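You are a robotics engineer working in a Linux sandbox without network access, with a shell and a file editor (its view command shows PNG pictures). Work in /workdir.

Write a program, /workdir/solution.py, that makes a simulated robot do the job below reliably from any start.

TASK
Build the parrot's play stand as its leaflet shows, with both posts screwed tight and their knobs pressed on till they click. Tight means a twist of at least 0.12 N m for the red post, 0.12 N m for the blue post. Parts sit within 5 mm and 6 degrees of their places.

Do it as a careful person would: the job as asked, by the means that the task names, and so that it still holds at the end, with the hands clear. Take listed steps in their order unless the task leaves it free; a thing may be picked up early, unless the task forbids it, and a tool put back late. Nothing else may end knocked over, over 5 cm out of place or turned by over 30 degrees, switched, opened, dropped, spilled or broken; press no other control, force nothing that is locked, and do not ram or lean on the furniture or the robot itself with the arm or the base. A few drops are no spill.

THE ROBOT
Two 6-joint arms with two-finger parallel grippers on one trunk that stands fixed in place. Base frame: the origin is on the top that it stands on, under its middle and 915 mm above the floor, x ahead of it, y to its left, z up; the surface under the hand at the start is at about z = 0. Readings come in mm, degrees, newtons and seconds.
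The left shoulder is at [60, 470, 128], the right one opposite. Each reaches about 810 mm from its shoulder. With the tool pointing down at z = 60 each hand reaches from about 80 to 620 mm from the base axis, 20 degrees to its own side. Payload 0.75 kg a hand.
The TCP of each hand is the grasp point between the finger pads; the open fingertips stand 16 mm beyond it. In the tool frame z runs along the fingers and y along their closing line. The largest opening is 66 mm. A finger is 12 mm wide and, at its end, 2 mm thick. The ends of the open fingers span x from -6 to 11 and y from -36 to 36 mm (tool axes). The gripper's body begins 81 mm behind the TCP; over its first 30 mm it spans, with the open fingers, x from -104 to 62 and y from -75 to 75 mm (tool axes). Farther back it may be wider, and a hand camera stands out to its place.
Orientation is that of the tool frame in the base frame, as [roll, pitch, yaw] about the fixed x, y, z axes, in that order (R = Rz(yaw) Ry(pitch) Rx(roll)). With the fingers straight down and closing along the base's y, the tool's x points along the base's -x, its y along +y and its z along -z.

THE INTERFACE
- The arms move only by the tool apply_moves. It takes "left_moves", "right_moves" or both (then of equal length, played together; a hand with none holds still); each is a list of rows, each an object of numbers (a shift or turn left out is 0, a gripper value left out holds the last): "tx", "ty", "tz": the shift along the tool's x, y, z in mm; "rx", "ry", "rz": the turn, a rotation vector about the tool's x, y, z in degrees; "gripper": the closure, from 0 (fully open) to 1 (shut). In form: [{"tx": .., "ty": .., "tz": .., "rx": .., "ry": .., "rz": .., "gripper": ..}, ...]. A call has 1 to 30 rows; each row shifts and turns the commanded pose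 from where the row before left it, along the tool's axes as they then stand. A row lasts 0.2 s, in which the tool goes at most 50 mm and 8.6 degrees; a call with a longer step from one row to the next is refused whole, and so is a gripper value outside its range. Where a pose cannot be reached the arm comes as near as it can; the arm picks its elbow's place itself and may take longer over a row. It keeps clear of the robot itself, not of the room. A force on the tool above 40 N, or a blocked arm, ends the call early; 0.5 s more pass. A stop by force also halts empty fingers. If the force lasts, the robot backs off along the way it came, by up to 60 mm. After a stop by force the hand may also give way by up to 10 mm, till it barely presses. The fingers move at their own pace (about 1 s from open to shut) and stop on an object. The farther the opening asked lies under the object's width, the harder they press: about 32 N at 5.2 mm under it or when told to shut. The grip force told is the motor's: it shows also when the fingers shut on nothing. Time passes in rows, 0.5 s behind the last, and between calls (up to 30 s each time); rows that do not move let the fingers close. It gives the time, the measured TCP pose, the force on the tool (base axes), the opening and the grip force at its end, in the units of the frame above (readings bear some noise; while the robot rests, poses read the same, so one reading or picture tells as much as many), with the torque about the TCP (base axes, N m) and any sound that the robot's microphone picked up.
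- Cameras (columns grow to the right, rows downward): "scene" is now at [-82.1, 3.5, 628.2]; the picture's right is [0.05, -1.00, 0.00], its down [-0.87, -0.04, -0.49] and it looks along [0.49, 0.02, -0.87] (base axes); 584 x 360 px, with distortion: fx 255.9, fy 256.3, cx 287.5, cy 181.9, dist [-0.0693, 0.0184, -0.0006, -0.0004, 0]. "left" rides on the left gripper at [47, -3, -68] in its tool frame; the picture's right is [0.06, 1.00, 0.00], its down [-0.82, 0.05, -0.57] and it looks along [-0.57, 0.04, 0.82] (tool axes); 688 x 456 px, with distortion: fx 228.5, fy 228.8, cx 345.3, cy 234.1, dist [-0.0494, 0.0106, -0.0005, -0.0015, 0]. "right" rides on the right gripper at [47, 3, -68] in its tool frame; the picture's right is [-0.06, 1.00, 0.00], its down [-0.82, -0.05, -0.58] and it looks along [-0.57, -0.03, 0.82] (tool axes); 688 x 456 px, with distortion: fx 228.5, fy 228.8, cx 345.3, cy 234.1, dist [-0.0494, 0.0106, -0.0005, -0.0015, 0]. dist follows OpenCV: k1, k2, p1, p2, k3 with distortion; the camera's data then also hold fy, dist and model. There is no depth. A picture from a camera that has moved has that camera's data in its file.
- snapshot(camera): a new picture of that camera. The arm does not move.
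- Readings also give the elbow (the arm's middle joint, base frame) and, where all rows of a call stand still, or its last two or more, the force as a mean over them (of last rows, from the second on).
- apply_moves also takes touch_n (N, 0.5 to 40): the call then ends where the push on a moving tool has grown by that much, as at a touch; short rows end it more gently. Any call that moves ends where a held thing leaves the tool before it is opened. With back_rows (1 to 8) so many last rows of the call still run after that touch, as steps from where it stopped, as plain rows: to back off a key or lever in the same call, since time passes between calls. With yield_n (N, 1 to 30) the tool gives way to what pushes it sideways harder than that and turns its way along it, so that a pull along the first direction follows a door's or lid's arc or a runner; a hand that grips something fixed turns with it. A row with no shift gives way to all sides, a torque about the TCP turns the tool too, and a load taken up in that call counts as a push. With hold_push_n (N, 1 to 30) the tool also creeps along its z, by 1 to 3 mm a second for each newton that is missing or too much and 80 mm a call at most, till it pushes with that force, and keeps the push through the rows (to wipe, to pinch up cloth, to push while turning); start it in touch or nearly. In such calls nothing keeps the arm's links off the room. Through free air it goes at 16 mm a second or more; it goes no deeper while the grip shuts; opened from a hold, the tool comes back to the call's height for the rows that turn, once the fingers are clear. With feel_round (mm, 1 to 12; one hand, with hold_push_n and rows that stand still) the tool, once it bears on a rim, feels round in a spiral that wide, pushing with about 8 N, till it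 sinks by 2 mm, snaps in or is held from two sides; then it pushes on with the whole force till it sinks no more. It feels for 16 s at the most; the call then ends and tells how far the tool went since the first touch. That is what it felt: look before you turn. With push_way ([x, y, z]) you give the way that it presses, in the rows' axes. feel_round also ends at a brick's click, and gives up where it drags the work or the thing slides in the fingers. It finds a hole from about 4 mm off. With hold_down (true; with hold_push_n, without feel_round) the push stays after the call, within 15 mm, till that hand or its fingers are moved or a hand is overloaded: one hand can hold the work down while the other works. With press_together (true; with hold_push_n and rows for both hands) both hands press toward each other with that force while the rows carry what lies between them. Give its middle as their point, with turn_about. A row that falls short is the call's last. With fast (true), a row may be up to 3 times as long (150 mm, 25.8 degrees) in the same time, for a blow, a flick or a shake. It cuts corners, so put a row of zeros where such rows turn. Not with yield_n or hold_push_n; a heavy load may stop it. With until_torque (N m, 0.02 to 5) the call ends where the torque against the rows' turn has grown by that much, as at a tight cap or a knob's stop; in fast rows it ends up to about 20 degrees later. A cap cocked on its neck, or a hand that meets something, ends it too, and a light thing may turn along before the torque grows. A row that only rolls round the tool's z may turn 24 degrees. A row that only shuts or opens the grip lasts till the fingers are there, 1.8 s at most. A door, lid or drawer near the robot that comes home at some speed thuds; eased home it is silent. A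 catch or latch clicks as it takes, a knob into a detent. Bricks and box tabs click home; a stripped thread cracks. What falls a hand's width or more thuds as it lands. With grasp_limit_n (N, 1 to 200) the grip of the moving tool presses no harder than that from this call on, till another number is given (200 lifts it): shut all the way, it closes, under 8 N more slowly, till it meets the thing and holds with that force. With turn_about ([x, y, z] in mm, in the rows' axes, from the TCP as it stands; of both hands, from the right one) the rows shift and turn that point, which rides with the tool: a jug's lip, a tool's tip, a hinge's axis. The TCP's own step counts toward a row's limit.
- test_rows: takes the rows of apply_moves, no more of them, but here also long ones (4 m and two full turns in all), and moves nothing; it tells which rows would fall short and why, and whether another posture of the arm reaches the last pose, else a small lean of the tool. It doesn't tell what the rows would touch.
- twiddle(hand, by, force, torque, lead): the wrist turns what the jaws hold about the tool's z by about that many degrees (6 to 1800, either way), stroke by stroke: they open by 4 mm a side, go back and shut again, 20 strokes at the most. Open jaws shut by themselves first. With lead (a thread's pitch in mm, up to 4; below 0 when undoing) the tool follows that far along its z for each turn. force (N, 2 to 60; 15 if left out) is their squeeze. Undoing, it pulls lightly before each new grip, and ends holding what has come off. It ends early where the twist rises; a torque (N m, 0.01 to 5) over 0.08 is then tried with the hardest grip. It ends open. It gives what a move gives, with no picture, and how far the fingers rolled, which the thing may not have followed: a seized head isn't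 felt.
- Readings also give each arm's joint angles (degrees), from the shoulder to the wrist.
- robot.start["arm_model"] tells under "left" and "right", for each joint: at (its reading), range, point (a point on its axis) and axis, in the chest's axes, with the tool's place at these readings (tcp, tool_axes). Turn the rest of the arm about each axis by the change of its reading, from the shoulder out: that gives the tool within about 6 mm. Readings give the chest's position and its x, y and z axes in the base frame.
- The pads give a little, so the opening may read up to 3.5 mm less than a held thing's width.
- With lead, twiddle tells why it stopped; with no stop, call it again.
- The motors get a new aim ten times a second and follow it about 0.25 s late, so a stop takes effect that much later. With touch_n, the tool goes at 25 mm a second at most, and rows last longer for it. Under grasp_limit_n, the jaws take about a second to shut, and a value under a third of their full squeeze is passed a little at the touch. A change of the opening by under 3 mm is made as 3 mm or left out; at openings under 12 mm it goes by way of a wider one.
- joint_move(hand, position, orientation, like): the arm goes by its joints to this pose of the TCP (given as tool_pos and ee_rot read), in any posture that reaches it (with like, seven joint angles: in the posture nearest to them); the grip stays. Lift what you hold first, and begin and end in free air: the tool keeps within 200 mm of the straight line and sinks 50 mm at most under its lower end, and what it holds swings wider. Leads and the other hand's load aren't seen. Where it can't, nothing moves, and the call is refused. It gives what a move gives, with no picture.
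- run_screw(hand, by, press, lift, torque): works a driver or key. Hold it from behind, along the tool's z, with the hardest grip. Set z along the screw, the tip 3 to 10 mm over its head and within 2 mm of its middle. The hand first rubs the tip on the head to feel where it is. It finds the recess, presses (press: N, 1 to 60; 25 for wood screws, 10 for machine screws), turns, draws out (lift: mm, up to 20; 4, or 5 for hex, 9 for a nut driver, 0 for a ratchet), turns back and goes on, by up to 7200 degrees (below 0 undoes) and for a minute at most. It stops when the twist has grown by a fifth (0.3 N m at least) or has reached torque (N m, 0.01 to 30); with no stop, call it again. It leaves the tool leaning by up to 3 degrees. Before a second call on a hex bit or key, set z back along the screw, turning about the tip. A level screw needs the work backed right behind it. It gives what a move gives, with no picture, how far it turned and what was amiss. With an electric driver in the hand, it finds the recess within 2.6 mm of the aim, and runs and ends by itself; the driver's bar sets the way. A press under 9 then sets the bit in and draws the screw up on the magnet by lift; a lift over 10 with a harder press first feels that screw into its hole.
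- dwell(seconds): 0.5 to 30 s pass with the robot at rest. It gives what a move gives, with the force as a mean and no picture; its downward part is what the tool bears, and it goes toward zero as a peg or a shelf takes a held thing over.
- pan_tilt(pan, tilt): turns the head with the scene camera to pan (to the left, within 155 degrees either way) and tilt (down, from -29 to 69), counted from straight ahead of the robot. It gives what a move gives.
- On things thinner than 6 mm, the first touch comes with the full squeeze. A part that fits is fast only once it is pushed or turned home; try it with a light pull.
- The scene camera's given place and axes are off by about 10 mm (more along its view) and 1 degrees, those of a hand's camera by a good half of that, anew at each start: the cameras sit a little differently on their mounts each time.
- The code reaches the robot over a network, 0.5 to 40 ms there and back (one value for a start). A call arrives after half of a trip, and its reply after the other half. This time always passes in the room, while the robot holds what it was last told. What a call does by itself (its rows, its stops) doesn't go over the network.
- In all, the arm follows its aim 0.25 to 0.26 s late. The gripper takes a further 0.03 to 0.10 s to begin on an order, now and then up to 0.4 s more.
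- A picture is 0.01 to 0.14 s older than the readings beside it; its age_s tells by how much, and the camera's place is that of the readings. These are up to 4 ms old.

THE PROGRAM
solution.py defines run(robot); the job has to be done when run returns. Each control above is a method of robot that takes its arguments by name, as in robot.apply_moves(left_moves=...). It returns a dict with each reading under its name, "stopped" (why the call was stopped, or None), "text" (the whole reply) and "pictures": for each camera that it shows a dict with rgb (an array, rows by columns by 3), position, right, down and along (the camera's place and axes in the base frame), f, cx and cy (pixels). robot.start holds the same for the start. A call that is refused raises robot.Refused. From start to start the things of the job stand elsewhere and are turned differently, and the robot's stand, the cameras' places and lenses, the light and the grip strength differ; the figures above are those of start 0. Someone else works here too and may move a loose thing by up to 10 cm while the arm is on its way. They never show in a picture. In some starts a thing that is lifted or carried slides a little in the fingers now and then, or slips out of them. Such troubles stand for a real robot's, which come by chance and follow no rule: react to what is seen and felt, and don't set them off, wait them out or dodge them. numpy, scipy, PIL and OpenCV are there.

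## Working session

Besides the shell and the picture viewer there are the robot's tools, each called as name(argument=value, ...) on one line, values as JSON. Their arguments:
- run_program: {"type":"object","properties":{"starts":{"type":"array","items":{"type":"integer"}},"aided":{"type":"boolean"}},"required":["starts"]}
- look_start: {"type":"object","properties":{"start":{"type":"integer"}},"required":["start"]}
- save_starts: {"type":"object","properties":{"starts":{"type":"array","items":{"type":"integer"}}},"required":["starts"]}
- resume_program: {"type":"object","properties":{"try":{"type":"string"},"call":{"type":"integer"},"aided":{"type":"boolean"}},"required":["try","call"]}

Start 0 reads:
clock: 0.0
left_tool_pos: [287.4, 17.3, 237.2]
left_ee_rot: [178.9, -0.6, 179.5]
left_contact_force: [0.1, -2.3, 1.2]
left_torque: [0.03, -0.01, -0.02]
left_opening: 65.9
left_finger_force: 0.1
left_joint angles: [63.3, 38.0, 0.0, 30.6, 0.1, 112.7, 62.8]
left_elbow: [163.9, 263.1, 328.1]
right_tool_pos: [285.7, -306.2, 323.5]
right_ee_rot: [-179.4, -0.8, -179.9]
right_contact_force: [-0.2, 0.0, 0.0]
right_torque: [-0.05, 0.03, -0.04]
right_opening: 65.9
right_finger_force: 0.1
right_joint angles: [36.0, -12.0, 0.0, 84.6, 0.0, 108.3, 35.9]
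right_elbow: [56.8, -472.0, 434.2]
chest position: [-0.0, -0.1, 127.9]
chest axes: [[1.0, -0.0002, 0.0], [0.0002, 1.0, 0.0], [0.0, 0.0, 1.0]]
head pan, tilt: [2.6, 60.9]
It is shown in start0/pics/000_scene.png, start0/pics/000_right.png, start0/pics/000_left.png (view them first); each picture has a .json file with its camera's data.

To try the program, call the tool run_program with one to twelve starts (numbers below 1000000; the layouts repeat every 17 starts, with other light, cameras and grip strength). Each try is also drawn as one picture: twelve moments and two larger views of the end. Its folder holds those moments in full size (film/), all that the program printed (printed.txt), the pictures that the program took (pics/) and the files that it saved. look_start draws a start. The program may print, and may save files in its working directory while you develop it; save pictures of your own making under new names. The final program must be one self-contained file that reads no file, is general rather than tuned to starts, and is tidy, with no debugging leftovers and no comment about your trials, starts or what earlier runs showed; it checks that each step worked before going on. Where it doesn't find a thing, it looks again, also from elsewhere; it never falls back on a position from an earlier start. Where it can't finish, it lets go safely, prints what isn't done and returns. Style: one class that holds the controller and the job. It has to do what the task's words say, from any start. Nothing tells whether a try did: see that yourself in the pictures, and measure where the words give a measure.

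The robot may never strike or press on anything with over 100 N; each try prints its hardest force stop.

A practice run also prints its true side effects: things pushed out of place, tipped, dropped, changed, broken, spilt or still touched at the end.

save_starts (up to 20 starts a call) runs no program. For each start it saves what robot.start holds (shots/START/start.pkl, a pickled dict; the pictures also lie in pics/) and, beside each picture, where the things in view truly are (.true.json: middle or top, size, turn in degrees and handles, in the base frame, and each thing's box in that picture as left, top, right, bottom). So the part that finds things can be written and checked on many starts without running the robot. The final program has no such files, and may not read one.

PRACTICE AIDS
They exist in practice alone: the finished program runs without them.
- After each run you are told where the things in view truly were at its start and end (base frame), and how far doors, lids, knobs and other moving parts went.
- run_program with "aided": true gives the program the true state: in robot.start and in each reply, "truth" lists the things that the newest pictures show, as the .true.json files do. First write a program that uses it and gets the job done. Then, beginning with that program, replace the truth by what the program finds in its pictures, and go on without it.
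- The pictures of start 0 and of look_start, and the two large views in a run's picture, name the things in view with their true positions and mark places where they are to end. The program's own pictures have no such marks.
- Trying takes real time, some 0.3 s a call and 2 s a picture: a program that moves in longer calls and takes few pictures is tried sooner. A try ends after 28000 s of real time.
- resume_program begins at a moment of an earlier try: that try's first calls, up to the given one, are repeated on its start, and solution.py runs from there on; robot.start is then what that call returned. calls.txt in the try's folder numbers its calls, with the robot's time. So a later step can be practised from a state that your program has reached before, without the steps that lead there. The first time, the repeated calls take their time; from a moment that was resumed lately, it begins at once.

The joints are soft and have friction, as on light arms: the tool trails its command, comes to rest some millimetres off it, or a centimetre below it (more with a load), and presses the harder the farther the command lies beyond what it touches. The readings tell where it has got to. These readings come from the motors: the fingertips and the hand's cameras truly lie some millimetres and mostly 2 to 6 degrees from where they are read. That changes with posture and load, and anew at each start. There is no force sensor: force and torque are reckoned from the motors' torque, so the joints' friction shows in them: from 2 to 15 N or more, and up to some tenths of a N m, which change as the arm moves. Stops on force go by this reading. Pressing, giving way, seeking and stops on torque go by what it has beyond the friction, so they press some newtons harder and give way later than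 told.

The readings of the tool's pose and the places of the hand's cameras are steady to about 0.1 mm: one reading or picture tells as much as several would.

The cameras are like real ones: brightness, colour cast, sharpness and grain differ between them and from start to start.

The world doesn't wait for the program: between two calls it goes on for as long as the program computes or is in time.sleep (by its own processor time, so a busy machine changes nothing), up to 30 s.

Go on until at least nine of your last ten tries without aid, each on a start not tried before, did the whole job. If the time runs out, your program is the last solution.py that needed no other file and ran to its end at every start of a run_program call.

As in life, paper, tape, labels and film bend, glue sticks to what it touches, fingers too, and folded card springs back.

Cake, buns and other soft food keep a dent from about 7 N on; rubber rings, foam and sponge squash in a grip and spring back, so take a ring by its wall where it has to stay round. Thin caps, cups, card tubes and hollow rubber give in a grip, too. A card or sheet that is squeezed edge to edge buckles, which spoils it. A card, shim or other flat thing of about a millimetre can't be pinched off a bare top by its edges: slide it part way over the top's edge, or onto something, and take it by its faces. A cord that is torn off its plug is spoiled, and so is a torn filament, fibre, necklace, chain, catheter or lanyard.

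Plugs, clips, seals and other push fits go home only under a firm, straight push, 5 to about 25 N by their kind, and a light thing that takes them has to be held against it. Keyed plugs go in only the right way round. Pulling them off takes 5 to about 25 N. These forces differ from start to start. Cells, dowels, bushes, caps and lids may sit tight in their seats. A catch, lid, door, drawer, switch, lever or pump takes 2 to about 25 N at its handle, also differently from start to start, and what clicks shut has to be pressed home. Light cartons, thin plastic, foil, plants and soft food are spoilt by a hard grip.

```bash
cd /workdir && ls -laR . | head -50 && cat start0/pics/*.json && nproc && free -g
```

```text
.:
total 16
drwxr-xr-x  4 agent agent 4096 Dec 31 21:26 .
drwxr-xr-x 22 root  root  4096 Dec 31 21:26 ..
drwxr-xr-x  2 agent agent 4096 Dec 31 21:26 pics
drwxr-xr-x  3 agent agent 4096 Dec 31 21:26 start0

./pics:
total 8
drwxr-xr-x 2 agent agent 4096 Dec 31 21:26 .
drwxr-xr-x 4 agent agent 4096 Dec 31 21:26 ..

./start0:
total 12
drwxr-xr-x 3 agent agent 4096 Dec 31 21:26 .
drwxr-xr-x 4 agent agent 4096 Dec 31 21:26 ..
drwxr-xr-x 2 agent agent 4096 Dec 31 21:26 pics

./start0/pics:
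total 1352
drwxr-xr-x 2 agent agent   4096 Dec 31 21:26 .
drwxr-xr-x 3 agent agent   4096 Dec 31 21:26 ..
-rw-r--r-- 1 agent agent    271 Jan  1  1970 000_left.json
-rw-r--r-- 1 agent agent 508885 Jan  1  1970 000_left.png
-rw-r--r-- 1 agent agent    277 Jan  1  1970 000_right.json
-rw-r--r-- 1 agent agent 477103 Jan  1  1970 000_right.png
-rw-r--r-- 1 agent agent    272 Jan  1  1970 000_scene.json
-rw-r--r-- 1 agent agent 371226 Jan  1  1970 000_scene.png
{"position": [240.6, 13.4, 307.4], "right": [-0.0517, 0.9985, 0.02], "down": [0.8225, 0.0312, 0.568], "along": [0.5665, 0.0458, -0.8228], "f": 228.5, "cx": 345.3, "cy": 234.1, "fy": 228.8, "dist": [-0.0494, 0.0106, -0.0005, -0.0015, 0], "model": "radial", "age_s": 0.016}{"position": [238.9, -302.3, 393.4], "right": [0.0583, 0.9982, -0.011], "down": [0.8239, -0.0418, 0.5652], "along": [0.5638, -0.0419, -0.8249], "f": 228.5, "cx": 345.3, "cy": 234.1, "fy": 228.8, "dist": [-0.0494, 0.0106, -0.0005, -0.0015, 0], "model": "radial", "age_s": 0.029}{"position": [-82.1, 3.5, 628.2], "right": [0.0457, -0.999, 0.0], "down": [-0.8729, -0.0399, -0.4862], "along": [0.4857, 0.0222, -0.8738], "f": 255.9, "cx": 287.5, "cy": 181.9, "fy": 256.3, "dist": [-0.0693, 0.0184, -0.0006, -0.0004, 0], "model": "radial", "age_s": 0.035}2
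               total        used        free      shared  buff/cache   available
Mem:               3           0           3           0           0           3
Swap:              0           0           0
```

View /workdir/start0/pics/000_scene.png

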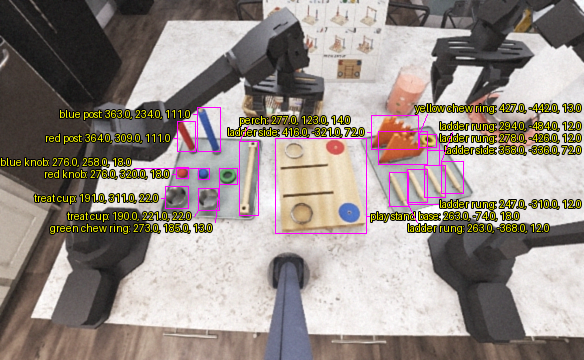

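View /workdir/start0/pics/000_left.png

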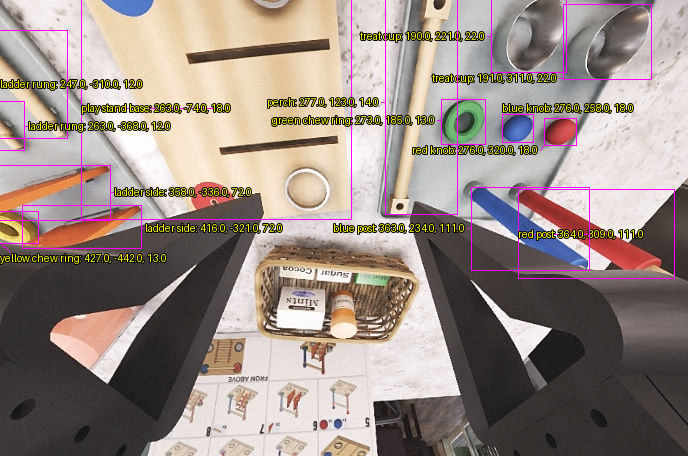

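View /workdir/start0/pics/000_right.png

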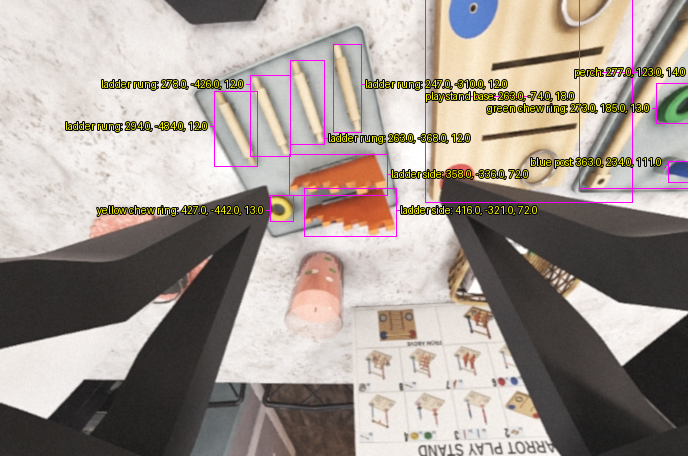

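save_starts(starts=[0,1,2,3,4,5,6,7,8,9,10,11,12,13,14,15,16])

```text
shots/0: start.pkl, pics/000_scene.true.json, pics/000_right.true.json, pics/000_left.true.json
shots/1: start.pkl, pics/000_scene.true.json, pics/000_right.true.json, pics/000_left.true.json
shots/2: start.pkl, pics/000_scene.true.json, pics/000_right.true.json, pics/000_left.true.json
shots/3: start.pkl, pics/000_scene.true.json, pics/000_right.true.json, pics/000_left.true.json
shots/4: start.pkl, pics/000_scene.true.json, pics/000_right.true.json, pics/000_left.true.json
shots/5: start.pkl, pics/000_scene.true.json, pics/000_right.true.json, pics/000_left.true.json
shots/6: start.pkl, pics/000_scene.true.json, pics/000_right.true.json, pics/000_left.true.json
shots/7: start.pkl, pics/000_scene.true.json, pics/000_right.true.json, pics/000_left.true.json
shots/8: start.pkl, pics/000_scene.true.json, pics/000_right.true.json, pics/000_left.true.json
shots/9: start.pkl, pics/000_scene.true.json, pics/000_right.true.json, pics/000_left.true.json
shots/10: start.pkl, pics/000_scene.true.json, pics/000_right.true.json, pics/000_left.true.json
shots/11: start.pkl, pics/000_scene.true.json, pics/000_right.true.json, pics/000_left.true.json
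shots/12: start.pkl, pics/000_scene.true.json, pics/000_right.true.json, pics/000_left.true.json
shots/13: start.pkl, pics/000_scene.true.json, pics/000_right.true.json, pics/000_left.true.json
shots/14: start.pkl, pics/000_scene.true.json, pics/000_right.true.json, pics/000_left.true.json
shots/15: start.pkl, pics/000_scene.true.json, pics/000_right.true.json, pics/000_left.true.json
shots/16: start.pkl, pics/000_scene.true.json, pics/000_right.true.json, pics/000_left.true.json
```

look_start(start=1)

```text
clock: 0.0
left_tool_pos: [287.0, 21.4, 236.7]
left_ee_rot: [178.8, -0.6, 179.6]
left_contact_force: [0.1, -2.5, 0.4]
left_torque: [0.05, 0.0, -0.01]
left_opening: 66.0
left_finger_force: 0.1
left_joint angles: [63.2, 36.3, 0.0, 33.8, 0.1, 111.3, 62.7]
left_elbow: [162.0, 268.9, 334.0]
right_tool_pos: [363.3, -336.2, 294.4]
right_ee_rot: [-179.5, -0.9, -179.9]
right_contact_force: [0.5, 0.7, -0.4]
right_torque: [0.01, 0.0, 0.0]
right_opening: 66.0
right_finger_force: 0.0
right_joint angles: [23.9, -3.4, 0.0, 81.3, -0.1, 103.2, 23.7]
right_elbow: [97.9, -453.0, 431.0]
chest position: [0.0, -0.1, 128.0]
chest axes: [[1.0, 0.0, 0.0], [0.0, 1.0, 0.0], [0.0, 0.0, 1.0]]
head pan, tilt: [-7.4, 49.8]
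pictures: runs/002_start1/pics/000_scene.png, runs/002_start1/pics/000_right.png, runs/002_start1/pics/000_left.png
```

```bash
cd /workdir && ls shots/0 shots/0/pics && cat shots/0/pics/000_scene.true.json && python3 -c "
import pickle
d=pickle.load(open('shots/0/start.pkl','rb'))
for k,v in d.items():
    if k!='pictures': print(k, repr(v))
for k,v in d['pictures'].items(): print(k, {a:(b if a!='rgb' else b.shape) for a,b in v.items()})
"; python3 -c "import cv2,scipy,numpy,sys;print(cv2.__version__,scipy.__version__,numpy.__version__,sys.version)"; pip list 2>/dev/null
```

```text
shots/0:
pics
start.pkl

shots/0/pics:
000_left.json
000_left.png
000_left.true.json
000_right.json
000_right.png
000_right.true.json
000_scene.json
000_scene.png
000_scene.true.json
{"time_s": 0.0, "things": [{"name": "play stand base", "centre": [263.0, -74.0, 18.0], "size": [280.0, 220.0, 35.0], "yaw": -173.0, "tilt": 0, "foot_top_z": [0.0, 35.0], "box": [275, 138, 366, 233]}, {"name": "ladder side", "centre": [358.0, -336.0, 72.0], "size": [8.0, 140.0, 134.0], "yaw": 15.0, "tilt": 0, "foot_top_z": [5.0, 139.0], "box": [378, 131, 427, 164]}, {"name": "ladder side", "centre": [416.0, -321.0, 72.0], "size": [8.0, 140.0, 134.0], "yaw": 15.0, "tilt": 0, "foot_top_z": [5.0, 139.0], "box": [371, 115, 418, 149]}, {"name": "ladder rung", "centre": [247.0, -310.0, 12.0], "size": [15.0, 15.0, 110.0], "yaw": -75.0, "tilt": 90, "foot_top_z": [4.0, 21.0], "box": [389, 172, 408, 206]}, {"name": "ladder rung", "centre": [263.0, -368.0, 12.0], "size": [15.0, 15.0, 110.0], "yaw": -75.0, "tilt": 90, "foot_top_z": [4.0, 21.0], "box": [407, 169, 427, 202]}, {"name": "ladder rung", "centre": [278.0, -426.0, 12.0], "size": [15.0, 15.0, 110.0], "yaw": -75.0, "tilt": 90, "foot_top_z": [4.0, 21.0], "box": [424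, 165, 445, 197]}, {"name": "ladder rung", "centre": [294.0, -484.0, 12.0], "size": [15.0, 15.0, 110.0], "yaw": -75.0, "tilt": 90, "foot_top_z": [4.0, 21.0], "box": [441, 161, 463, 193]}, {"name": "treat cup", "centre": [191.0, 311.0, 22.0], "size": [56.0, 56.0, 35.0], "yaw": -91.0, "tilt": 0, "foot_top_z": [5.0, 40.0], "box": [165, 186, 188, 208]}, {"name": "treat cup", "centre": [190.0, 221.0, 22.0], "size": [56.0, 56.0, 35.0], "yaw": -91.0, "tilt": 0, "foot_top_z": [5.0, 40.0], "box": [198, 188, 219, 210]}, {"name": "yellow chew ring", "centre": [427.0, -442.0, 13.0], "size": [48.0, 48.0, 16.0], "yaw": -75.0, "tilt": 0, "foot_top_z": [5.0, 21.0], "box": [419, 134, 436, 147]}, {"name": "green chew ring", "centre": [273.0, 185.0, 13.0], "size": [48.0, 48.0, 16.0], "yaw": -91.0, "tilt": 0, "foot_top_z": [5.0, 21.0], "box": [219, 168, 237, 184]}, {"name": "perch", "centre": [277.0, 123.0, 14.0], "size": [240.0, 24.0, 18.0], "yaw": -1.0, "tilt": 0, "foot_top_z": [5.0, 23.0], "box": [239, 141, 258, 215]}, {"name": "red post", "centre": [364.0, 309.0, 111.0], "size": [22.0, 22.0, 205.0], "yaw": -91.0, "tilt": 0, "foot_top_z": [8.0, 213.0], "box": [177, 121, 195, 151]}, {"name": "red knob", "centre": [276.0, 320.0, 18.0], "size": [31.0, 31.0, 26.0], "yaw": -91.0, "tilt": 0, "foot_top_z": [5.0, 31.0], "box": [176, 167, 188, 178]}, {"name": "blue post", "centre": [363.0, 234.0, 111.0], "size": [22.0, 22.0, 205.0], "yaw": -91.0, "tilt": 0, "foot_top_z": [8.0, 213.0], "box": [197, 107, 220, 151]}, {"name": "blue knob", "centre": [276.0, 258.0, 18.0], "size": [31.0, 31.0, 26.0], "yaw": -91.0, "tilt": 0, "foot_top_z": [5.0, 31.0], "box": [198, 168, 209, 179]}]}stopped None
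text 'clock: 0.0\nleft_tool_pos: [287.4, 17.3, 237.2]\nleft_ee_rot: [178.9, -0.6, 179.5]\nleft_contact_force: [0.1, -2.3, 1.2]\nleft_torque: [0.03, -0.01, -0.02]\nleft_opening: 65.9\nleft_finger_force: 0.1\nleft_joint angles: [63.3, 38.0, 0.0, 30.6, 0.1, 112.7, 62.8]\nleft_elbow: [163.9, 263.1, 328.1]\nright_tool_pos: [285.7, -306.2, 323.5]\nright_ee_rot: [-179.4, -0.8, -179.9]\nright_contact_force: [-0.2, 0.0, 0.0]\nright_torque: [-0.05, 0.03, -0.04]\nright_opening: 65.9\nright_finger_force: 0.1\nright_joint angles: [36.0, -12.0, 0.0, 84.6, 0.0, 108.3, 35.9]\nright_elbow: [56.8, -472.0, 434.2]\nchest position: [-0.0, -0.1, 127.9]\nchest axes: [[1.0, -0.0002, 0.0], [0.0002, 1.0, 0.0], [0.0, 0.0, 1.0]]\nhead pan, tilt: [2.6, 60.9]'
clock 0.0
left_tool_pos [287.4, 17.3, 237.2]
left_ee_rot [178.9, -0.6, 179.5]
left_contact_force [0.1, -2.3, 1.2]
left_torque [0.03, -0.01, -0.02]
left_opening 65.9
left_finger_force 0.1
left_joint angles [63.3, 38.0, 0.0, 30.6, 0.1, 112.7, 62.8]
left_elbow [163.9, 263.1, 328.1]
right_tool_pos [285.7, -306.2, 323.5]
right_ee_rot [-179.4, -0.8, -179.9]
right_contact_force [-0.2, 0.0, 0.0]
right_torque [-0.05, 0.03, -0.04]
right_opening 65.9
right_finger_force 0.1
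right_joint angles [36.0, -12.0, 0.0, 84.6, 0.0, 108.3, 35.9]
right_elbow [56.8, -472.0, 434.2]
chest position [-0.0, -0.1, 127.9]
chest axes [[1.0, -0.0002, 0.0], [0.0002, 1.0, 0.0], [0.0, 0.0, 1.0]]
head pan, tilt [2.6, 60.9]
arm_model {'left': {'at': [63.3, 38.04, 0.0, 30.56, 0.07, 112.7, 62.84], 'range': [[-175.0, 175.0], [-104.0, 70.0], [0.0, 0.0], [2.0, 178.0], [-175.0, 175.0], [-105.0, 126.0], [-175.0, 175.0]], 'point': [[60.0, 470.0, -48.0], [60.0, 470.0, 0.0], [60.0, 470.0, 0.0], [164.1, 262.9, 199.6], [247.8, 96.6, 272.6], [289.6, 13.4, 309.1], [288.4, 15.5, 204.4]], 'axis': [[0.0, 0.0, -1.0], [0.8934, 0.4493, 0.0], [0.0, 0.0, 0.0], [0.8934, 0.4493, 0.0], [-0.4183, 0.8318, -0.3649], [0.8936, 0.4489, -0.0011], [0.0112, -0.0198, 0.9997]], 'slides': [False, False, False, False, False, False, False], 'tcp': [287.5, 17.3, 109.4], 'tool_axes': [[-0.9999, 0.0077, 0.0106], [0.0079, 0.9998, 0.0197], [-0.0104, 0.0198, -0.9998]]}, 'right': {'at': [36.0, -11.96, 0.0, 84.61, 0.02, 108.34, 35.87], 'range': [[-175.0, 175.0], [-104.0, 70.0], [0.0, 0.0], [2.0, 178.0], [-175.0, 175.0], [-105.0, 126.0], [-175.0, 175.0]], 'point': [[60.0, -470.0, -48.0], [60.0, -470.0, 0.0], [60.0, -470.0, 0.0], [56.8, -472.3, 305.9], [211.3, -360.1, 365.5], [288.5, -304.0, 395.3], [287.0, -305.0, 290.6]], 'axis': [[0.0, 0.0, 1.0], [-0.5877, 0.8091, 0.0], [0.0, 0.0, 0.0], [-0.5877, 0.8091, 0.0], [0.7723, 0.561, 0.2981], [-0.5878, 0.809, 0.0003], [-0.0142, -0.01, -0.9998]], 'slides': [False, False, False, False, False, False, False], 'tcp': [285.8, -306.0, 195.6], 'tool_axes': [[-0.9999, -0.0015, 0.0134], [-0.0016, 0.9999, -0.01], [-0.0134, -0.01, -0.9999]]}}
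scene {'position': array([-82.1,   3.5, 628.2]), 'right': array([ 0.0457, -0.999 ,  0.    ]), 'down': array([-0.8729, -0.0399, -0.4862]), 'along': array([ 0.4857,  0.0222, -0.8738]), 'f': 255.9, 'cx': 287.5, 'cy': 181.9, 'fy': 256.3, 'dist': array([-0.0693,  0.0184, -0.0006, -0.0004,  0.    ]), 'model': 'radial', 'age_s': 0.035, 'rgb': (360, 584, 3)}
right {'position': array([ 238.9, -302.3,  393.4]), 'right': array([ 0.0583,  0.9982, -0.011 ]), 'down': array([ 0.8239, -0.0418,  0.5652]), 'along': array([ 0.5638, -0.0419, -0.8249]), 'f': 228.5, 'cx': 345.3, 'cy': 234.1, 'fy': 228.8, 'dist': array([-0.0494,  0.0106, -0.0005, -0.0015,  0.    ]), 'model': 'radial', 'age_s': 0.029, 'rgb': (456, 688, 3)}
left {'position': array([240.6,  13.4, 307.4]), 'right': array([-0.0517,  0.9985,  0.02  ]), 'down': array([0.8225, 0.0312, 0.568 ]), 'along': array([ 0.5665,  0.0458, -0.8228]), 'f': 228.5, 'cx': 345.3, 'cy': 234.1, 'fy': 228.8, 'dist': array([-0.0494,  0.0106, -0.0005, -0.0015,  0.    ]), 'model': 'radial', 'age_s': 0.016, 'rgb': (456, 688, 3)}
4.12.0 1.16.1 2.3.5 3.13.15 (main, Aug  5 2026, 12:25:43) [GCC 15.3.0]
```

View /workdir/runs/002_start1/pics/000_scene.png

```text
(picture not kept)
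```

```bash
cd /workdir && mkdir -p dev && cat > dev/list.py <<'E'
import json,pickle,cv2,numpy as np
ims=[]
for s in range(17):
    d=pickle.load(open(f'shots/{s}/start.pkl','rb'))
    t=json.load(open(f'shots/{s}/pics/000_scene.true.json'))['things']
    print('==',s,d['left_tool_pos'],d['right_tool_pos'],d['head pan, tilt'],d['pictures']['scene']['position'],d['pictures']['scene']['f'],d['pictures']['left']['f'],d['pictures']['right']['f'],d['pictures']['scene']['rgb'].shape,d['pictures']['left']['rgb'].shape)
    print('; '.join(f"{x['name']} {[int(c) for c in x['centre']]} {int(x['yaw'])}" for x in t))
    im=d['pictures']['scene']['rgb'].copy()
    cv2.putText(im,str(s),(5,25),0,1,(255,255,0),2)
    ims.append(cv2.resize(im,(584,360)))
ims.append(ims[0]*0)
for k in range(2):
    m=np.vstack([np.hstack(ims[9*k+3*i:9*k+3*i+3]) for i in range(3)])
    cv2.imwrite(f'dev/mont{k}.png',m[:,:,::-1])
E
python3 dev/list.py
```

```text
== 0 [287.4, 17.3, 237.2] [285.7, -306.2, 323.5] [2.6, 60.9] [-82.1   3.5 628.2] 255.9 228.5 228.5 (360, 584, 3) (456, 688, 3)
play stand base [263, -74, 18] -173; ladder side [358, -336, 72] 15; ladder side [416, -321, 72] 15; ladder rung [247, -310, 12] -75; ladder rung [263, -368, 12] -75; ladder rung [278, -426, 12] -75; ladder rung [294, -484, 12] -75; treat cup [191, 311, 22] -91; treat cup [190, 221, 22] -91; yellow chew ring [427, -442, 13] -75; green chew ring [273, 185, 13] -91; perch [277, 123, 14] -1; red post [364, 309, 111] -91; red knob [276, 320, 18] -91; blue post [363, 234, 111] -91; blue knob [276, 258, 18] -91
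== 1 [287.0, 21.4, 236.7] [363.3, -336.2, 294.4] [-7.4, 49.8] [-73.7 -11.3 653. ] 274.0 228.5 228.5 (360, 584, 3) (456, 688, 3)
play stand base [267, -90, 18] -90; ladder side [362, -366, 72] 8; ladder side [421, -357, 72] 8; ladder rung [255, -327, 12] -82; ladder rung [264, -387, 12] -82; ladder rung [273, -446, 12] -82; ladder rung [281, -505, 12] -82; treat cup [181, 324, 22] -91; treat cup [179, 234, 22] -91; yellow chew ring [419, -479, 13] -82; green chew ring [262, 197, 13] -91; perch [265, 135, 14] -1; red post [354, 320, 111] -91; red knob [267, 332, 18] -91; blue post [353, 245, 111] -91; blue knob [265, 270, 18] -91
== 2 [300.1, 471.0, 311.7] [325.5, -380.3, 317.9] [-0.6, 58.1] [-83.2  -0.7 641. ] 281.4 228.5 228.5 (360, 584, 3) (456, 688, 3)
play stand base [267, -90, 18] -90; ladder side [358, -378, 72] 4; ladder side [418, -373, 72] 4; ladder rung [254, -332, 12] -86; ladder rung [259, -391, 12] -86; ladder rung [264, -451, 12] -86; ladder rung [268, -511, 12] -86; treat cup [168, 288, 22] -86; treat cup [174, 199, 22] -86; yellow chew ring [408, -494, 13] -86; green chew ring [259, 169, 13] -86; perch [268, 107, 14] 4; red post [341, 299, 111] -86; red knob [253, 304, 18] -86; blue post [346, 224, 111] -86; blue knob [256, 242, 18] -86
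== 3 [299.9, 469.3, 320.5] [342.5, -367.3, 326.3] [-8.4, 57.7] [-83.5 -11.2 641.6] 297.4 228.5 228.5 (360, 584, 3) (456, 688, 3)
play stand base [268, -88, 18] -90; ladder side [348, -375, 72] 2; ladder side [408, -373, 72] 2; ladder rung [246, -324, 12] -88; ladder rung [248, -384, 12] -88; ladder rung [250, -444, 12] -88; ladder rung [252, -504, 12] -88; treat cup [178, 322, 22] -97; treat cup [166, 233, 22] -97; yellow chew ring [392, -493, 13] -88; green chew ring [244, 188, 13] -97; perch [241, 126, 14] -7; red post [349, 300, 111] -97; red knob [263, 321, 18] -97; blue post [340, 226, 111] -97; blue knob [255, 260, 18] -97
== 4 [300.3, 468.8, 324.0] [296.4, -295.5, 339.2] [-12.3, 53.7] [-79.5 -17.5 647.1] 321.2 228.5 228.5 (360, 584, 3) (456, 688, 3)
play stand base [238, -112, 18] -3; ladder side [349, -360, 72] 6; ladder side [408, -354, 72] 6; ladder rung [244, -316, 12] -84; ladder rung [250, -375, 12] -84; ladder rung [256, -435, 12] -84; ladder rung [261, -495, 12] -84; treat cup [183, 290, 22] -89; treat cup [185, 200, 22] -89; yellow chew ring [400, -475, 13] -84; green chew ring [269, 167, 13] -89; perch [275, 105, 14] 1; red post [356, 294, 111] -89; red knob [268, 302, 18] -89; blue post [358, 219, 111] -89; blue knob [269, 240, 18] -89
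== 5 [287.3, 12.8, 237.0] [285.8, -306.5, 354.4] [-6.6, 56.7] [-82.   -9.  642.8] 286.9 228.5 228.5 (360, 584, 3) (456, 688, 3)
play stand base [267, -90, 18] -90; ladder side [340, -383, 72] 0; ladder side [400, -383, 72] 0; ladder rung [240, -329, 12] -90; ladder rung [240, -389, 12] -90; ladder rung [240, -449, 12] -90; ladder rung [240, -509, 12] -90; treat cup [155, 323, 22] -88; treat cup [159, 233, 22] -88; yellow chew ring [380, -503, 13] -90; green chew ring [243, 202, 13] -88; perch [251, 140, 14] 2; red post [328, 331, 111] -88; red knob [239, 337, 18] -88; blue post [331, 256, 111] -88; blue knob [242, 275, 18] -88
== 6 [287.4, 19.0, 237.0] [347.2, -335.7, 311.9] [-2.9, 52.0] [-75.7  -4.2 649.6] 305.3 228.5 228.5 (360, 584, 3) (456, 688, 3)
play stand base [267, -90, 18] -90; ladder side [354, -366, 72] 17; ladder side [411, -349, 72] 17; ladder rung [243, -344, 12] -73; ladder rung [260, -401, 12] -73; ladder rung [278, -459, 12] -73; ladder rung [295, -516, 12] -73; treat cup [159, 308, 22] -91; treat cup [158, 218, 22] -91; yellow chew ring [427, -469, 13] -73; green chew ring [241, 182, 13] -91; perch [245, 120, 14] -1; red post [332, 306, 111] -91; red knob [244, 317, 18] -91; blue post [331, 231, 111] -91; blue knob [244, 255, 18] -91
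== 7 [397.0, 470.3, 285.2] [349.7, -319.7, 292.6] [-9.7, 58.0] [-84.2 -13.  641.2] 246.2 228.5 228.5 (360, 584, 3) (456, 688, 3)
play stand base [285, -91, 18] -91; ladder side [358, -364, 72] 0; ladder side [418, -363, 72] 0; ladder rung [258, -310, 12] -90; ladder rung [258, -370, 12] -90; ladder rung [258, -430, 12] -90; ladder rung [258, -490, 12] -90; treat cup [171, 336, 22] -100; treat cup [155, 247, 22] -100; yellow chew ring [398, -483, 13] -90; green chew ring [231, 198, 13] -100; perch [225, 136, 14] -10; red post [341, 306, 111] -100; red knob [256, 331, 18] -100; blue post [328, 232, 111] -100; blue knob [245, 270, 18] -100
== 8 [396.9, 471.6, 287.3] [304.7, -286.8, 294.8] [-4.8, 60.1] [-86.2  -6.2 638.4] 266.2 228.5 228.5 (360, 584, 3) (456, 688, 3)
play stand base [267, -90, 18] -90; ladder side [350, -372, 72] 4; ladder side [410, -368, 72] 4; ladder rung [246, -325, 12] -86; ladder rung [250, -385, 12] -86; ladder rung [254, -445, 12] -86; ladder rung [258, -504, 12] -86; treat cup [173, 318, 22] -85; treat cup [180, 228, 22] -85; yellow chew ring [397, -489, 13] -86; green chew ring [265, 200, 13] -85; perch [275, 138, 14] 5; red post [345, 332, 111] -85; red knob [256, 335, 18] -85; blue post [351, 257, 111] -85; blue knob [261, 273, 18] -85
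== 9 [395.9, 469.7, 265.6] [381.6, -345.9, 272.8] [-0.4, 52.8] [-7.660e+01 -6.000e-01  6.484e+02] 312.6 228.5 228.5 (360, 584, 3) (456, 688, 3)
play stand base [267, -90, 18] -90; ladder side [342, -345, 72] -1; ladder side [402, -347, 72] -1; ladder rung [244, -289, 12] -91; ladder rung [242, -349, 12] -91; ladder rung [241, -409, 12] -91; ladder rung [239, -469, 12] -91; treat cup [172, 305, 22] -90; treat cup [172, 215, 22] -90; yellow chew ring [380, -466, 13] -91; green chew ring [255, 180, 13] -90; perch [260, 118, 14] 0; red post [345, 306, 111] -90; red knob [257, 315, 18] -90; blue post [345, 231, 111] -90; blue knob [257, 253, 18] -90
== 10 [287.3, 7.1, 237.0] [283.3, -308.3, 354.5] [-7.4, 60.0] [-86.5  -9.6 638.4] 251.4 228.5 228.5 (360, 584, 3) (456, 688, 3)
play stand base [261, -89, 18] -89; ladder side [364, -372, 72] -7; ladder side [424, -380, 72] -7; ladder rung [272, -306, 12] -97; ladder rung [264, -365, 12] -97; ladder rung [257, -425, 12] -97; ladder rung [249, -485, 12] -97; treat cup [190, 316, 22] -97; treat cup [179, 226, 22] -97; yellow chew ring [389, -497, 13] -97; green chew ring [257, 181, 13] -97; perch [254, 119, 14] -7; red post [362, 294, 111] -97; red knob [276, 315, 18] -97; blue post [353, 220, 111] -97; blue knob [268, 253, 18] -97
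== 11 [287.4, 23.5, 236.9] [337.1, -362.1, 288.1] [0.2, 56.2] [-8.080e+01  3.000e-01  6.436e+02] 282.7 228.5 228.5 (360, 584, 3) (456, 688, 3)
play stand base [267, -91, 18] -89; ladder side [355, -372, 72] 4; ladder side [415, -368, 72] 4; ladder rung [252, -326, 12] -86; ladder rung [256, -386, 12] -86; ladder rung [261, -446, 12] -86; ladder rung [265, -505, 12] -86; treat cup [197, 327, 22] -93; treat cup [193, 237, 22] -93; yellow chew ring [404, -489, 13] -86; green chew ring [275, 199, 13] -93; perch [277, 136, 14] -3; red post [370, 319, 111] -93; red knob [283, 333, 18] -93; blue post [367, 244, 111] -93; blue knob [280, 271, 18] -93
== 12 [288.2, 7.2, 237.0] [306.2, -285.5, 336.8] [-6.3, 54.9] [-79.6  -8.8 645.4] 313.2 228.5 228.5 (360, 584, 3) (456, 688, 3)
play stand base [225, -79, 18] 7; ladder side [334, -352, 72] 9; ladder side [393, -343, 72] 9; ladder rung [227, -315, 12] -81; ladder rung [236, -374, 12] -81; ladder rung [246, -434, 12] -81; ladder rung [256, -493, 12] -81; treat cup [151, 290, 22] -91; treat cup [149, 200, 22] -91; yellow chew ring [393, -464, 13] -81; green chew ring [232, 164, 13] -91; perch [236, 102, 14] -1; red post [324, 287, 111] -91; red knob [236, 299, 18] -91; blue post [323, 212, 111] -91; blue knob [235, 237, 18] -91
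== 13 [288.0, 7.0, 234.9] [333.8, -298.7, 240.7] [-10.0, 51.5] [-76.3 -14.7 650.3] 239.5 228.5 228.5 (360, 584, 3) (456, 688, 3)
play stand base [267, -90, 18] -90; ladder side [343, -355, 72] 2; ladder side [403, -353, 72] 2; ladder rung [241, -304, 12] -88; ladder rung [243, -364, 12] -88; ladder rung [245, -424, 12] -88; ladder rung [247, -484, 12] -88; treat cup [144, 309, 22] -84; treat cup [154, 219, 22] -84; yellow chew ring [387, -473, 13] -88; green chew ring [240, 194, 13] -84; perch [252, 132, 14] 6; red post [316, 328, 111] -84; red knob [228, 328, 18] -84; blue post [324, 253, 111] -84; blue knob [234, 266, 18] -84
== 14 [395.2, 468.9, 234.3] [323.4, -355.6, 240.6] [-11.2, 62.2] [-90.1 -13.8 635.7] 248.1 228.5 228.5 (360, 584, 3) (456, 688, 3)
play stand base [267, -90, 18] -90; ladder side [368, -375, 72] 11; ladder side [427, -364, 72] 11; ladder rung [259, -341, 12] -79; ladder rung [271, -400, 12] -79; ladder rung [282, -459, 12] -79; ladder rung [293, -517, 12] -79; treat cup [162, 304, 22] -90; treat cup [162, 214, 22] -90; yellow chew ring [429, -486, 13] -79; green chew ring [245, 179, 13] -90; perch [250, 117, 14] 0; red post [335, 304, 111] -90; red knob [247, 314, 18] -90; blue post [335, 229, 111] -90; blue knob [247, 252, 18] -90
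== 15 [288.2, 6.1, 239.7] [316.0, -345.7, 240.3] [2.2, 53.8] [-77.8   3.2 647. ] 248.7 228.5 228.5 (360, 584, 3) (456, 688, 3)
play stand base [267, -90, 18] -90; ladder side [361, -371, 72] -3; ladder side [421, -375, 72] -3; ladder rung [264, -312, 12] -93; ladder rung [261, -372, 12] -93; ladder rung [258, -432, 12] -93; ladder rung [255, -492, 12] -93; treat cup [186, 328, 22] -99; treat cup [172, 239, 22] -99; yellow chew ring [395, -493, 13] -93; green chew ring [249, 192, 13] -99; perch [244, 130, 14] -9; red post [357, 301, 111] -99; red knob [272, 325, 18] -99; blue post [346, 227, 111] -99; blue knob [262, 264, 18] -99
== 16 [287.6, 11.8, 237.1] [379.5, -395.6, 281.6] [-7.5, 62.1] [-89.2  -9.3 635.9] 299.4 228.5 228.5 (360, 584, 3) (456, 688, 3)
play stand base [267, -90, 18] -90; ladder side [339, -372, 72] 15; ladder side [397, -356, 72] 15; ladder rung [228, -345, 12] -75; ladder rung [244, -403, 12] -75; ladder rung [259, -461, 12] -75; ladder rung [274, -519, 12] -75; treat cup [154, 306, 22] -83; treat cup [165, 217, 22] -83; yellow chew ring [408, -477, 13] -75; green chew ring [252, 192, 13] -83; perch [264, 131, 14] 7; red post [326, 327, 111] -83; red knob [237, 327, 18] -83; blue post [335, 253, 111] -83; blue knob [245, 265, 18] -83
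```

View /workdir/dev/mont0.png

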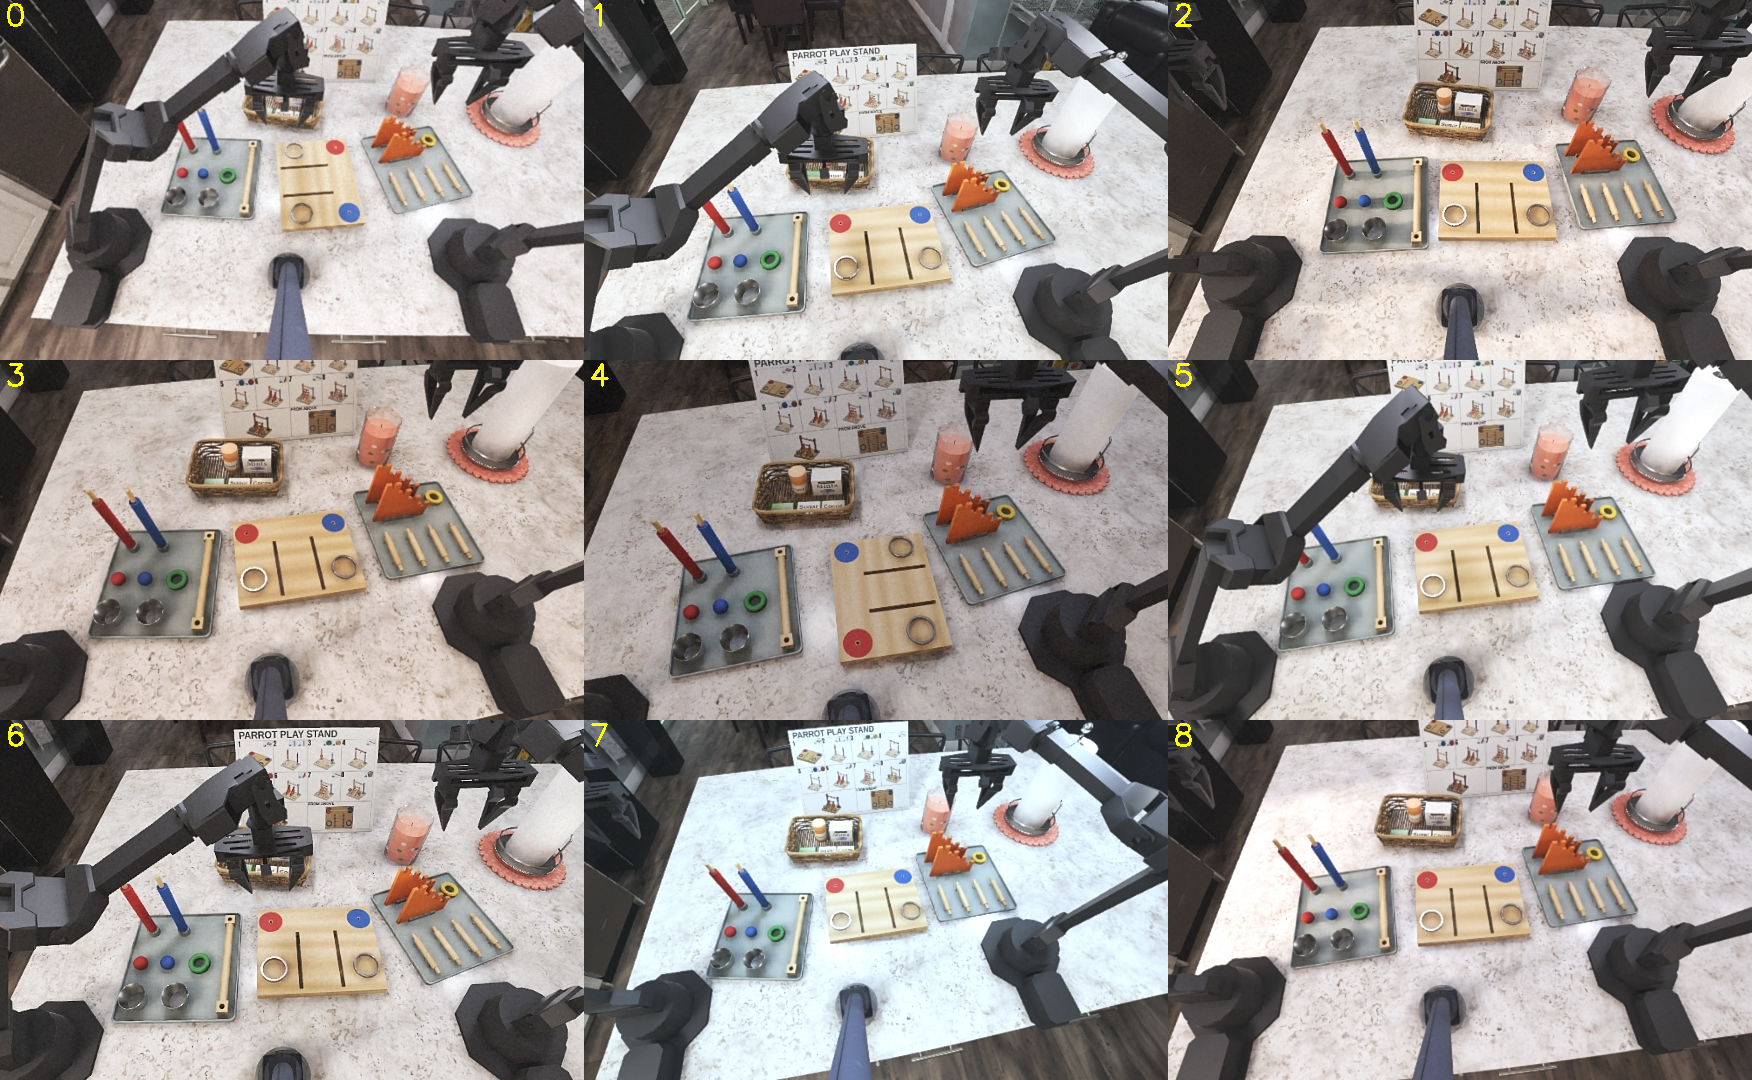

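View /workdir/dev/mont1.png

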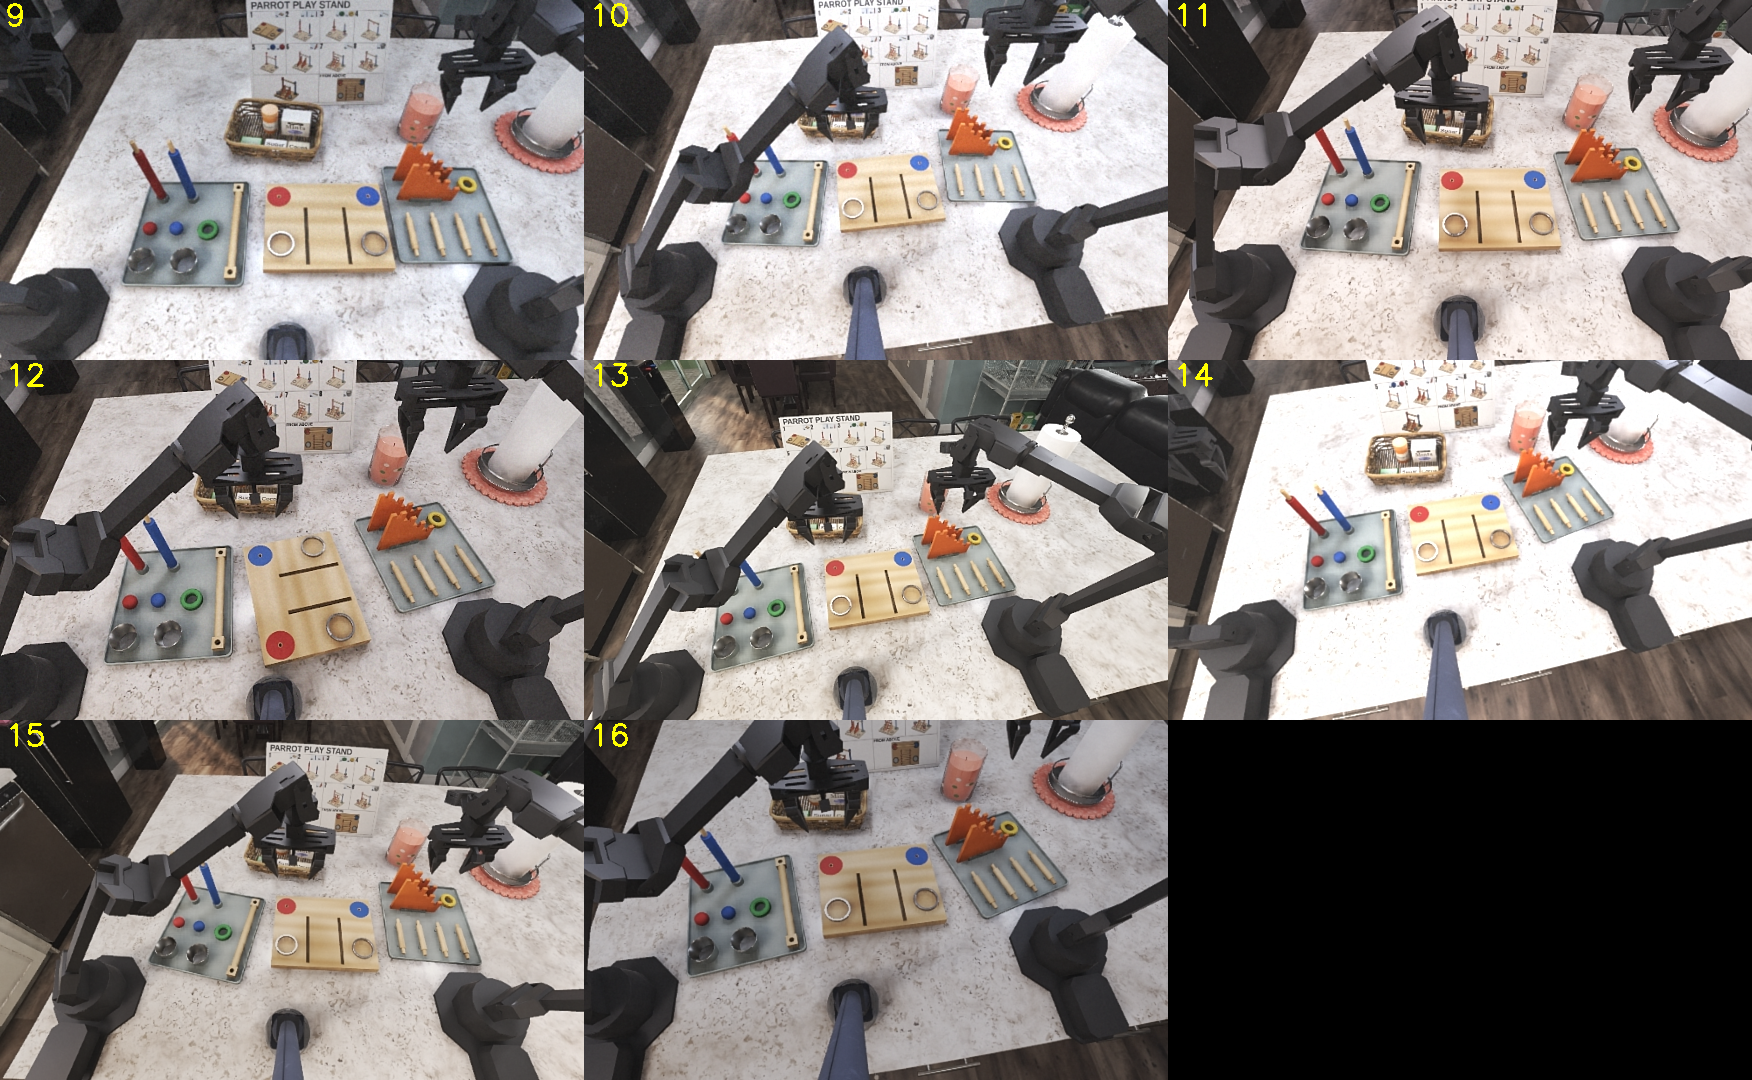

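```bash
cd /workdir && cat > dev/cam.py <<'E'
import numpy as np, cv2, json
def rays(c,px):
    K=np.array([[c['f'],0,c['cx']],[0,c.get('fy',c['f']),c['cy']],[0,0,1.]])
    n=cv2.undistortPointsIter(np.array(px,float).reshape(-1,1,2),K,np.array(c['dist'],float),None,None,(3,50,1e-9)).reshape(-1,2)
    R=np.array([c['right'],c['down'],c['along']]).T
    d=np.c_[n,np.ones(len(n))]@R.T
    return d/np.linalg.norm(d,axis=1)[:,None]
def onz(c,px,z):
    d=rays(c,px);p=np.array(c['position'])
    return p+d*((z-p[2])/d[:,2])[:,None]
def proj(c,P):
    R=np.array([c['right'],c['down'],c['along']])
    q=(np.array(P,float).reshape(-1,3)-c['position'])@R.T
    K=np.array([[c['f'],0,c['cx']],[0,c.get('fy',c['f']),c['cy']],[0,0,1.]])
    return cv2.projectPoints(q,np.zeros(3),np.zeros(3),K,np.array(c['dist'],float))[0].reshape(-1,2)
E
python3 -c "
import sys;sys.path.insert(0,'dev')
from cam import *
c=json.load(open('shots/2/pics/000_scene.json'))
print(onz(c,[[255,87],[372,88],[240,135],[325,135],[420,120],[520,130]],0))
c=json.load(open('shots/13/pics/000_scene.json'))
print(onz(c,[[306,132]],0)); print(rays(c,[[196,57],[307,52]]),c['position'])
"; cat shots/0/pics/000_left.true.json | head -c 600
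```

```text
[[ 6.99711101e+02  1.02264195e+02  0.00000000e+00]
 [ 6.92744958e+02 -3.00113511e+02  1.13686838e-13]
 [ 4.83099504e+02  1.35913644e+02  0.00000000e+00]
 [ 4.80258148e+02 -1.19432407e+02  0.00000000e+00]
 [ 5.42190423e+02 -4.28161740e+02  0.00000000e+00]
 [ 5.01801965e+02 -7.48074372e+02  0.00000000e+00]]
[[ 681.32324899 -226.69902143    0.        ]]
[[ 0.91101552  0.17119856 -0.37515566]
 [ 0.8941438  -0.2313746  -0.38337014]] [-76.3, -14.7, 650.3]
{"time_s": 0.0, "things": [{"name": "play stand base", "centre": [263.0, -74.0, 18.0], "size": [280.0, 220.0, 35.0], "yaw": -173.0, "tilt": 0, "foot_top_z": [0.0, 35.0], "box": [81, -6, 351, 219]}, {"name": "ladder side", "centre": [358.0, -336.0, 72.0], "size": [8.0, 140.0, 134.0], "yaw": 15.0, "tilt": 0, "foot_top_z": [5.0, 139.0], "box": [-18, 165, 110, 220]}, {"name": "ladder side", "centre": [416.0, -321.0, 72.0], "size": [8.0, 140.0, 134.0], "yaw": 15.0, "tilt": 0, "foot_top_z": [5.0, 139.0], "box": [22, 205, 141, 248]}, {"name": "ladder rung", "centre": [247.0, -310.0, 12.0], "size": [1
```

```bash
cd /workdir && cat > solution.py <<'E'
import numpy as np, time, os, sys
from scipy.spatial.transform import Rotation as Rot

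def R_of(rpy): return Rot.from_euler('xyz', rpy, degrees=True).as_matrix()
def down(yaw=0, pitch=0):
    return Rot.from_euler('z', yaw, degrees=True).as_matrix() @ Rot.from_euler('y', -pitch, degrees=True).as_matrix() @ np.diag([-1., 1, -1])

def run(robot):
    print(os.getcwd(), os.path.exists('/workdir/dev'), [a for a in dir(robot) if not a.startswith('_')])
    st = {'r': robot.start}
    cmd = {h: (np.array(robot.start[h+'_tool_pos']), R_of(robot.start[h+'_ee_rot'])) for h in ('left','right')}
    def go(h, p, R, **kw):
        p0, R0 = cmd[h]; p = np.array(p, float)
        rv = Rot.from_matrix(R0.T @ R).as_rotvec(degrees=True)
        n = int(max(1, np.ceil(np.linalg.norm(p-p0)/35), np.ceil(np.linalg.norm(rv)/8)))
        rows = []; Rc = R0
        for i in range(n):
            t = Rc.T @ (p-p0)/n
            rows.append(dict(tx=t[0], ty=t[1], tz=t[2], rx=rv[0]/n, ry=rv[1]/n, rz=rv[2]/n))
            Rc = Rc @ Rot.from_rotvec(rv/n, degrees=True).as_matrix()
        t0=time.time()
        r = robot.apply_moves(**{h+'_moves': rows}, **kw)
        cmd[h] = (p, R)
        print('GO', h, p, Rot.from_matrix(R).as_euler('xyz', degrees=True).round(1), round(time.time()-t0,2), list(r['pictures']))
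        print(r['text'])
        return r
    def snap(c):
        t0=time.time(); r = robot.snapshot(camera=c); print('SNAP', c, round(time.time()-t0,2), r['text'][:200])
    go('left', [287, 17, 330], down())
    go('left', [300, 330, 330], down())
    go('right', [400, -200, 330], down())
    for p, pitch in (([520,-200,330],50), ([580,-190,250],70), ([580,-20,250],70), ([600,-190,190],70), ([600,-100,190],70),([600,-20,190],70), ([600,-190,130],70), ([600,-100,270],70)):
        go('right', p, down(0,pitch)); snap('right')
    snap('scene')
    go('right', [450, -200, 330], down(0,20))
E
```

```text
(no output)
```

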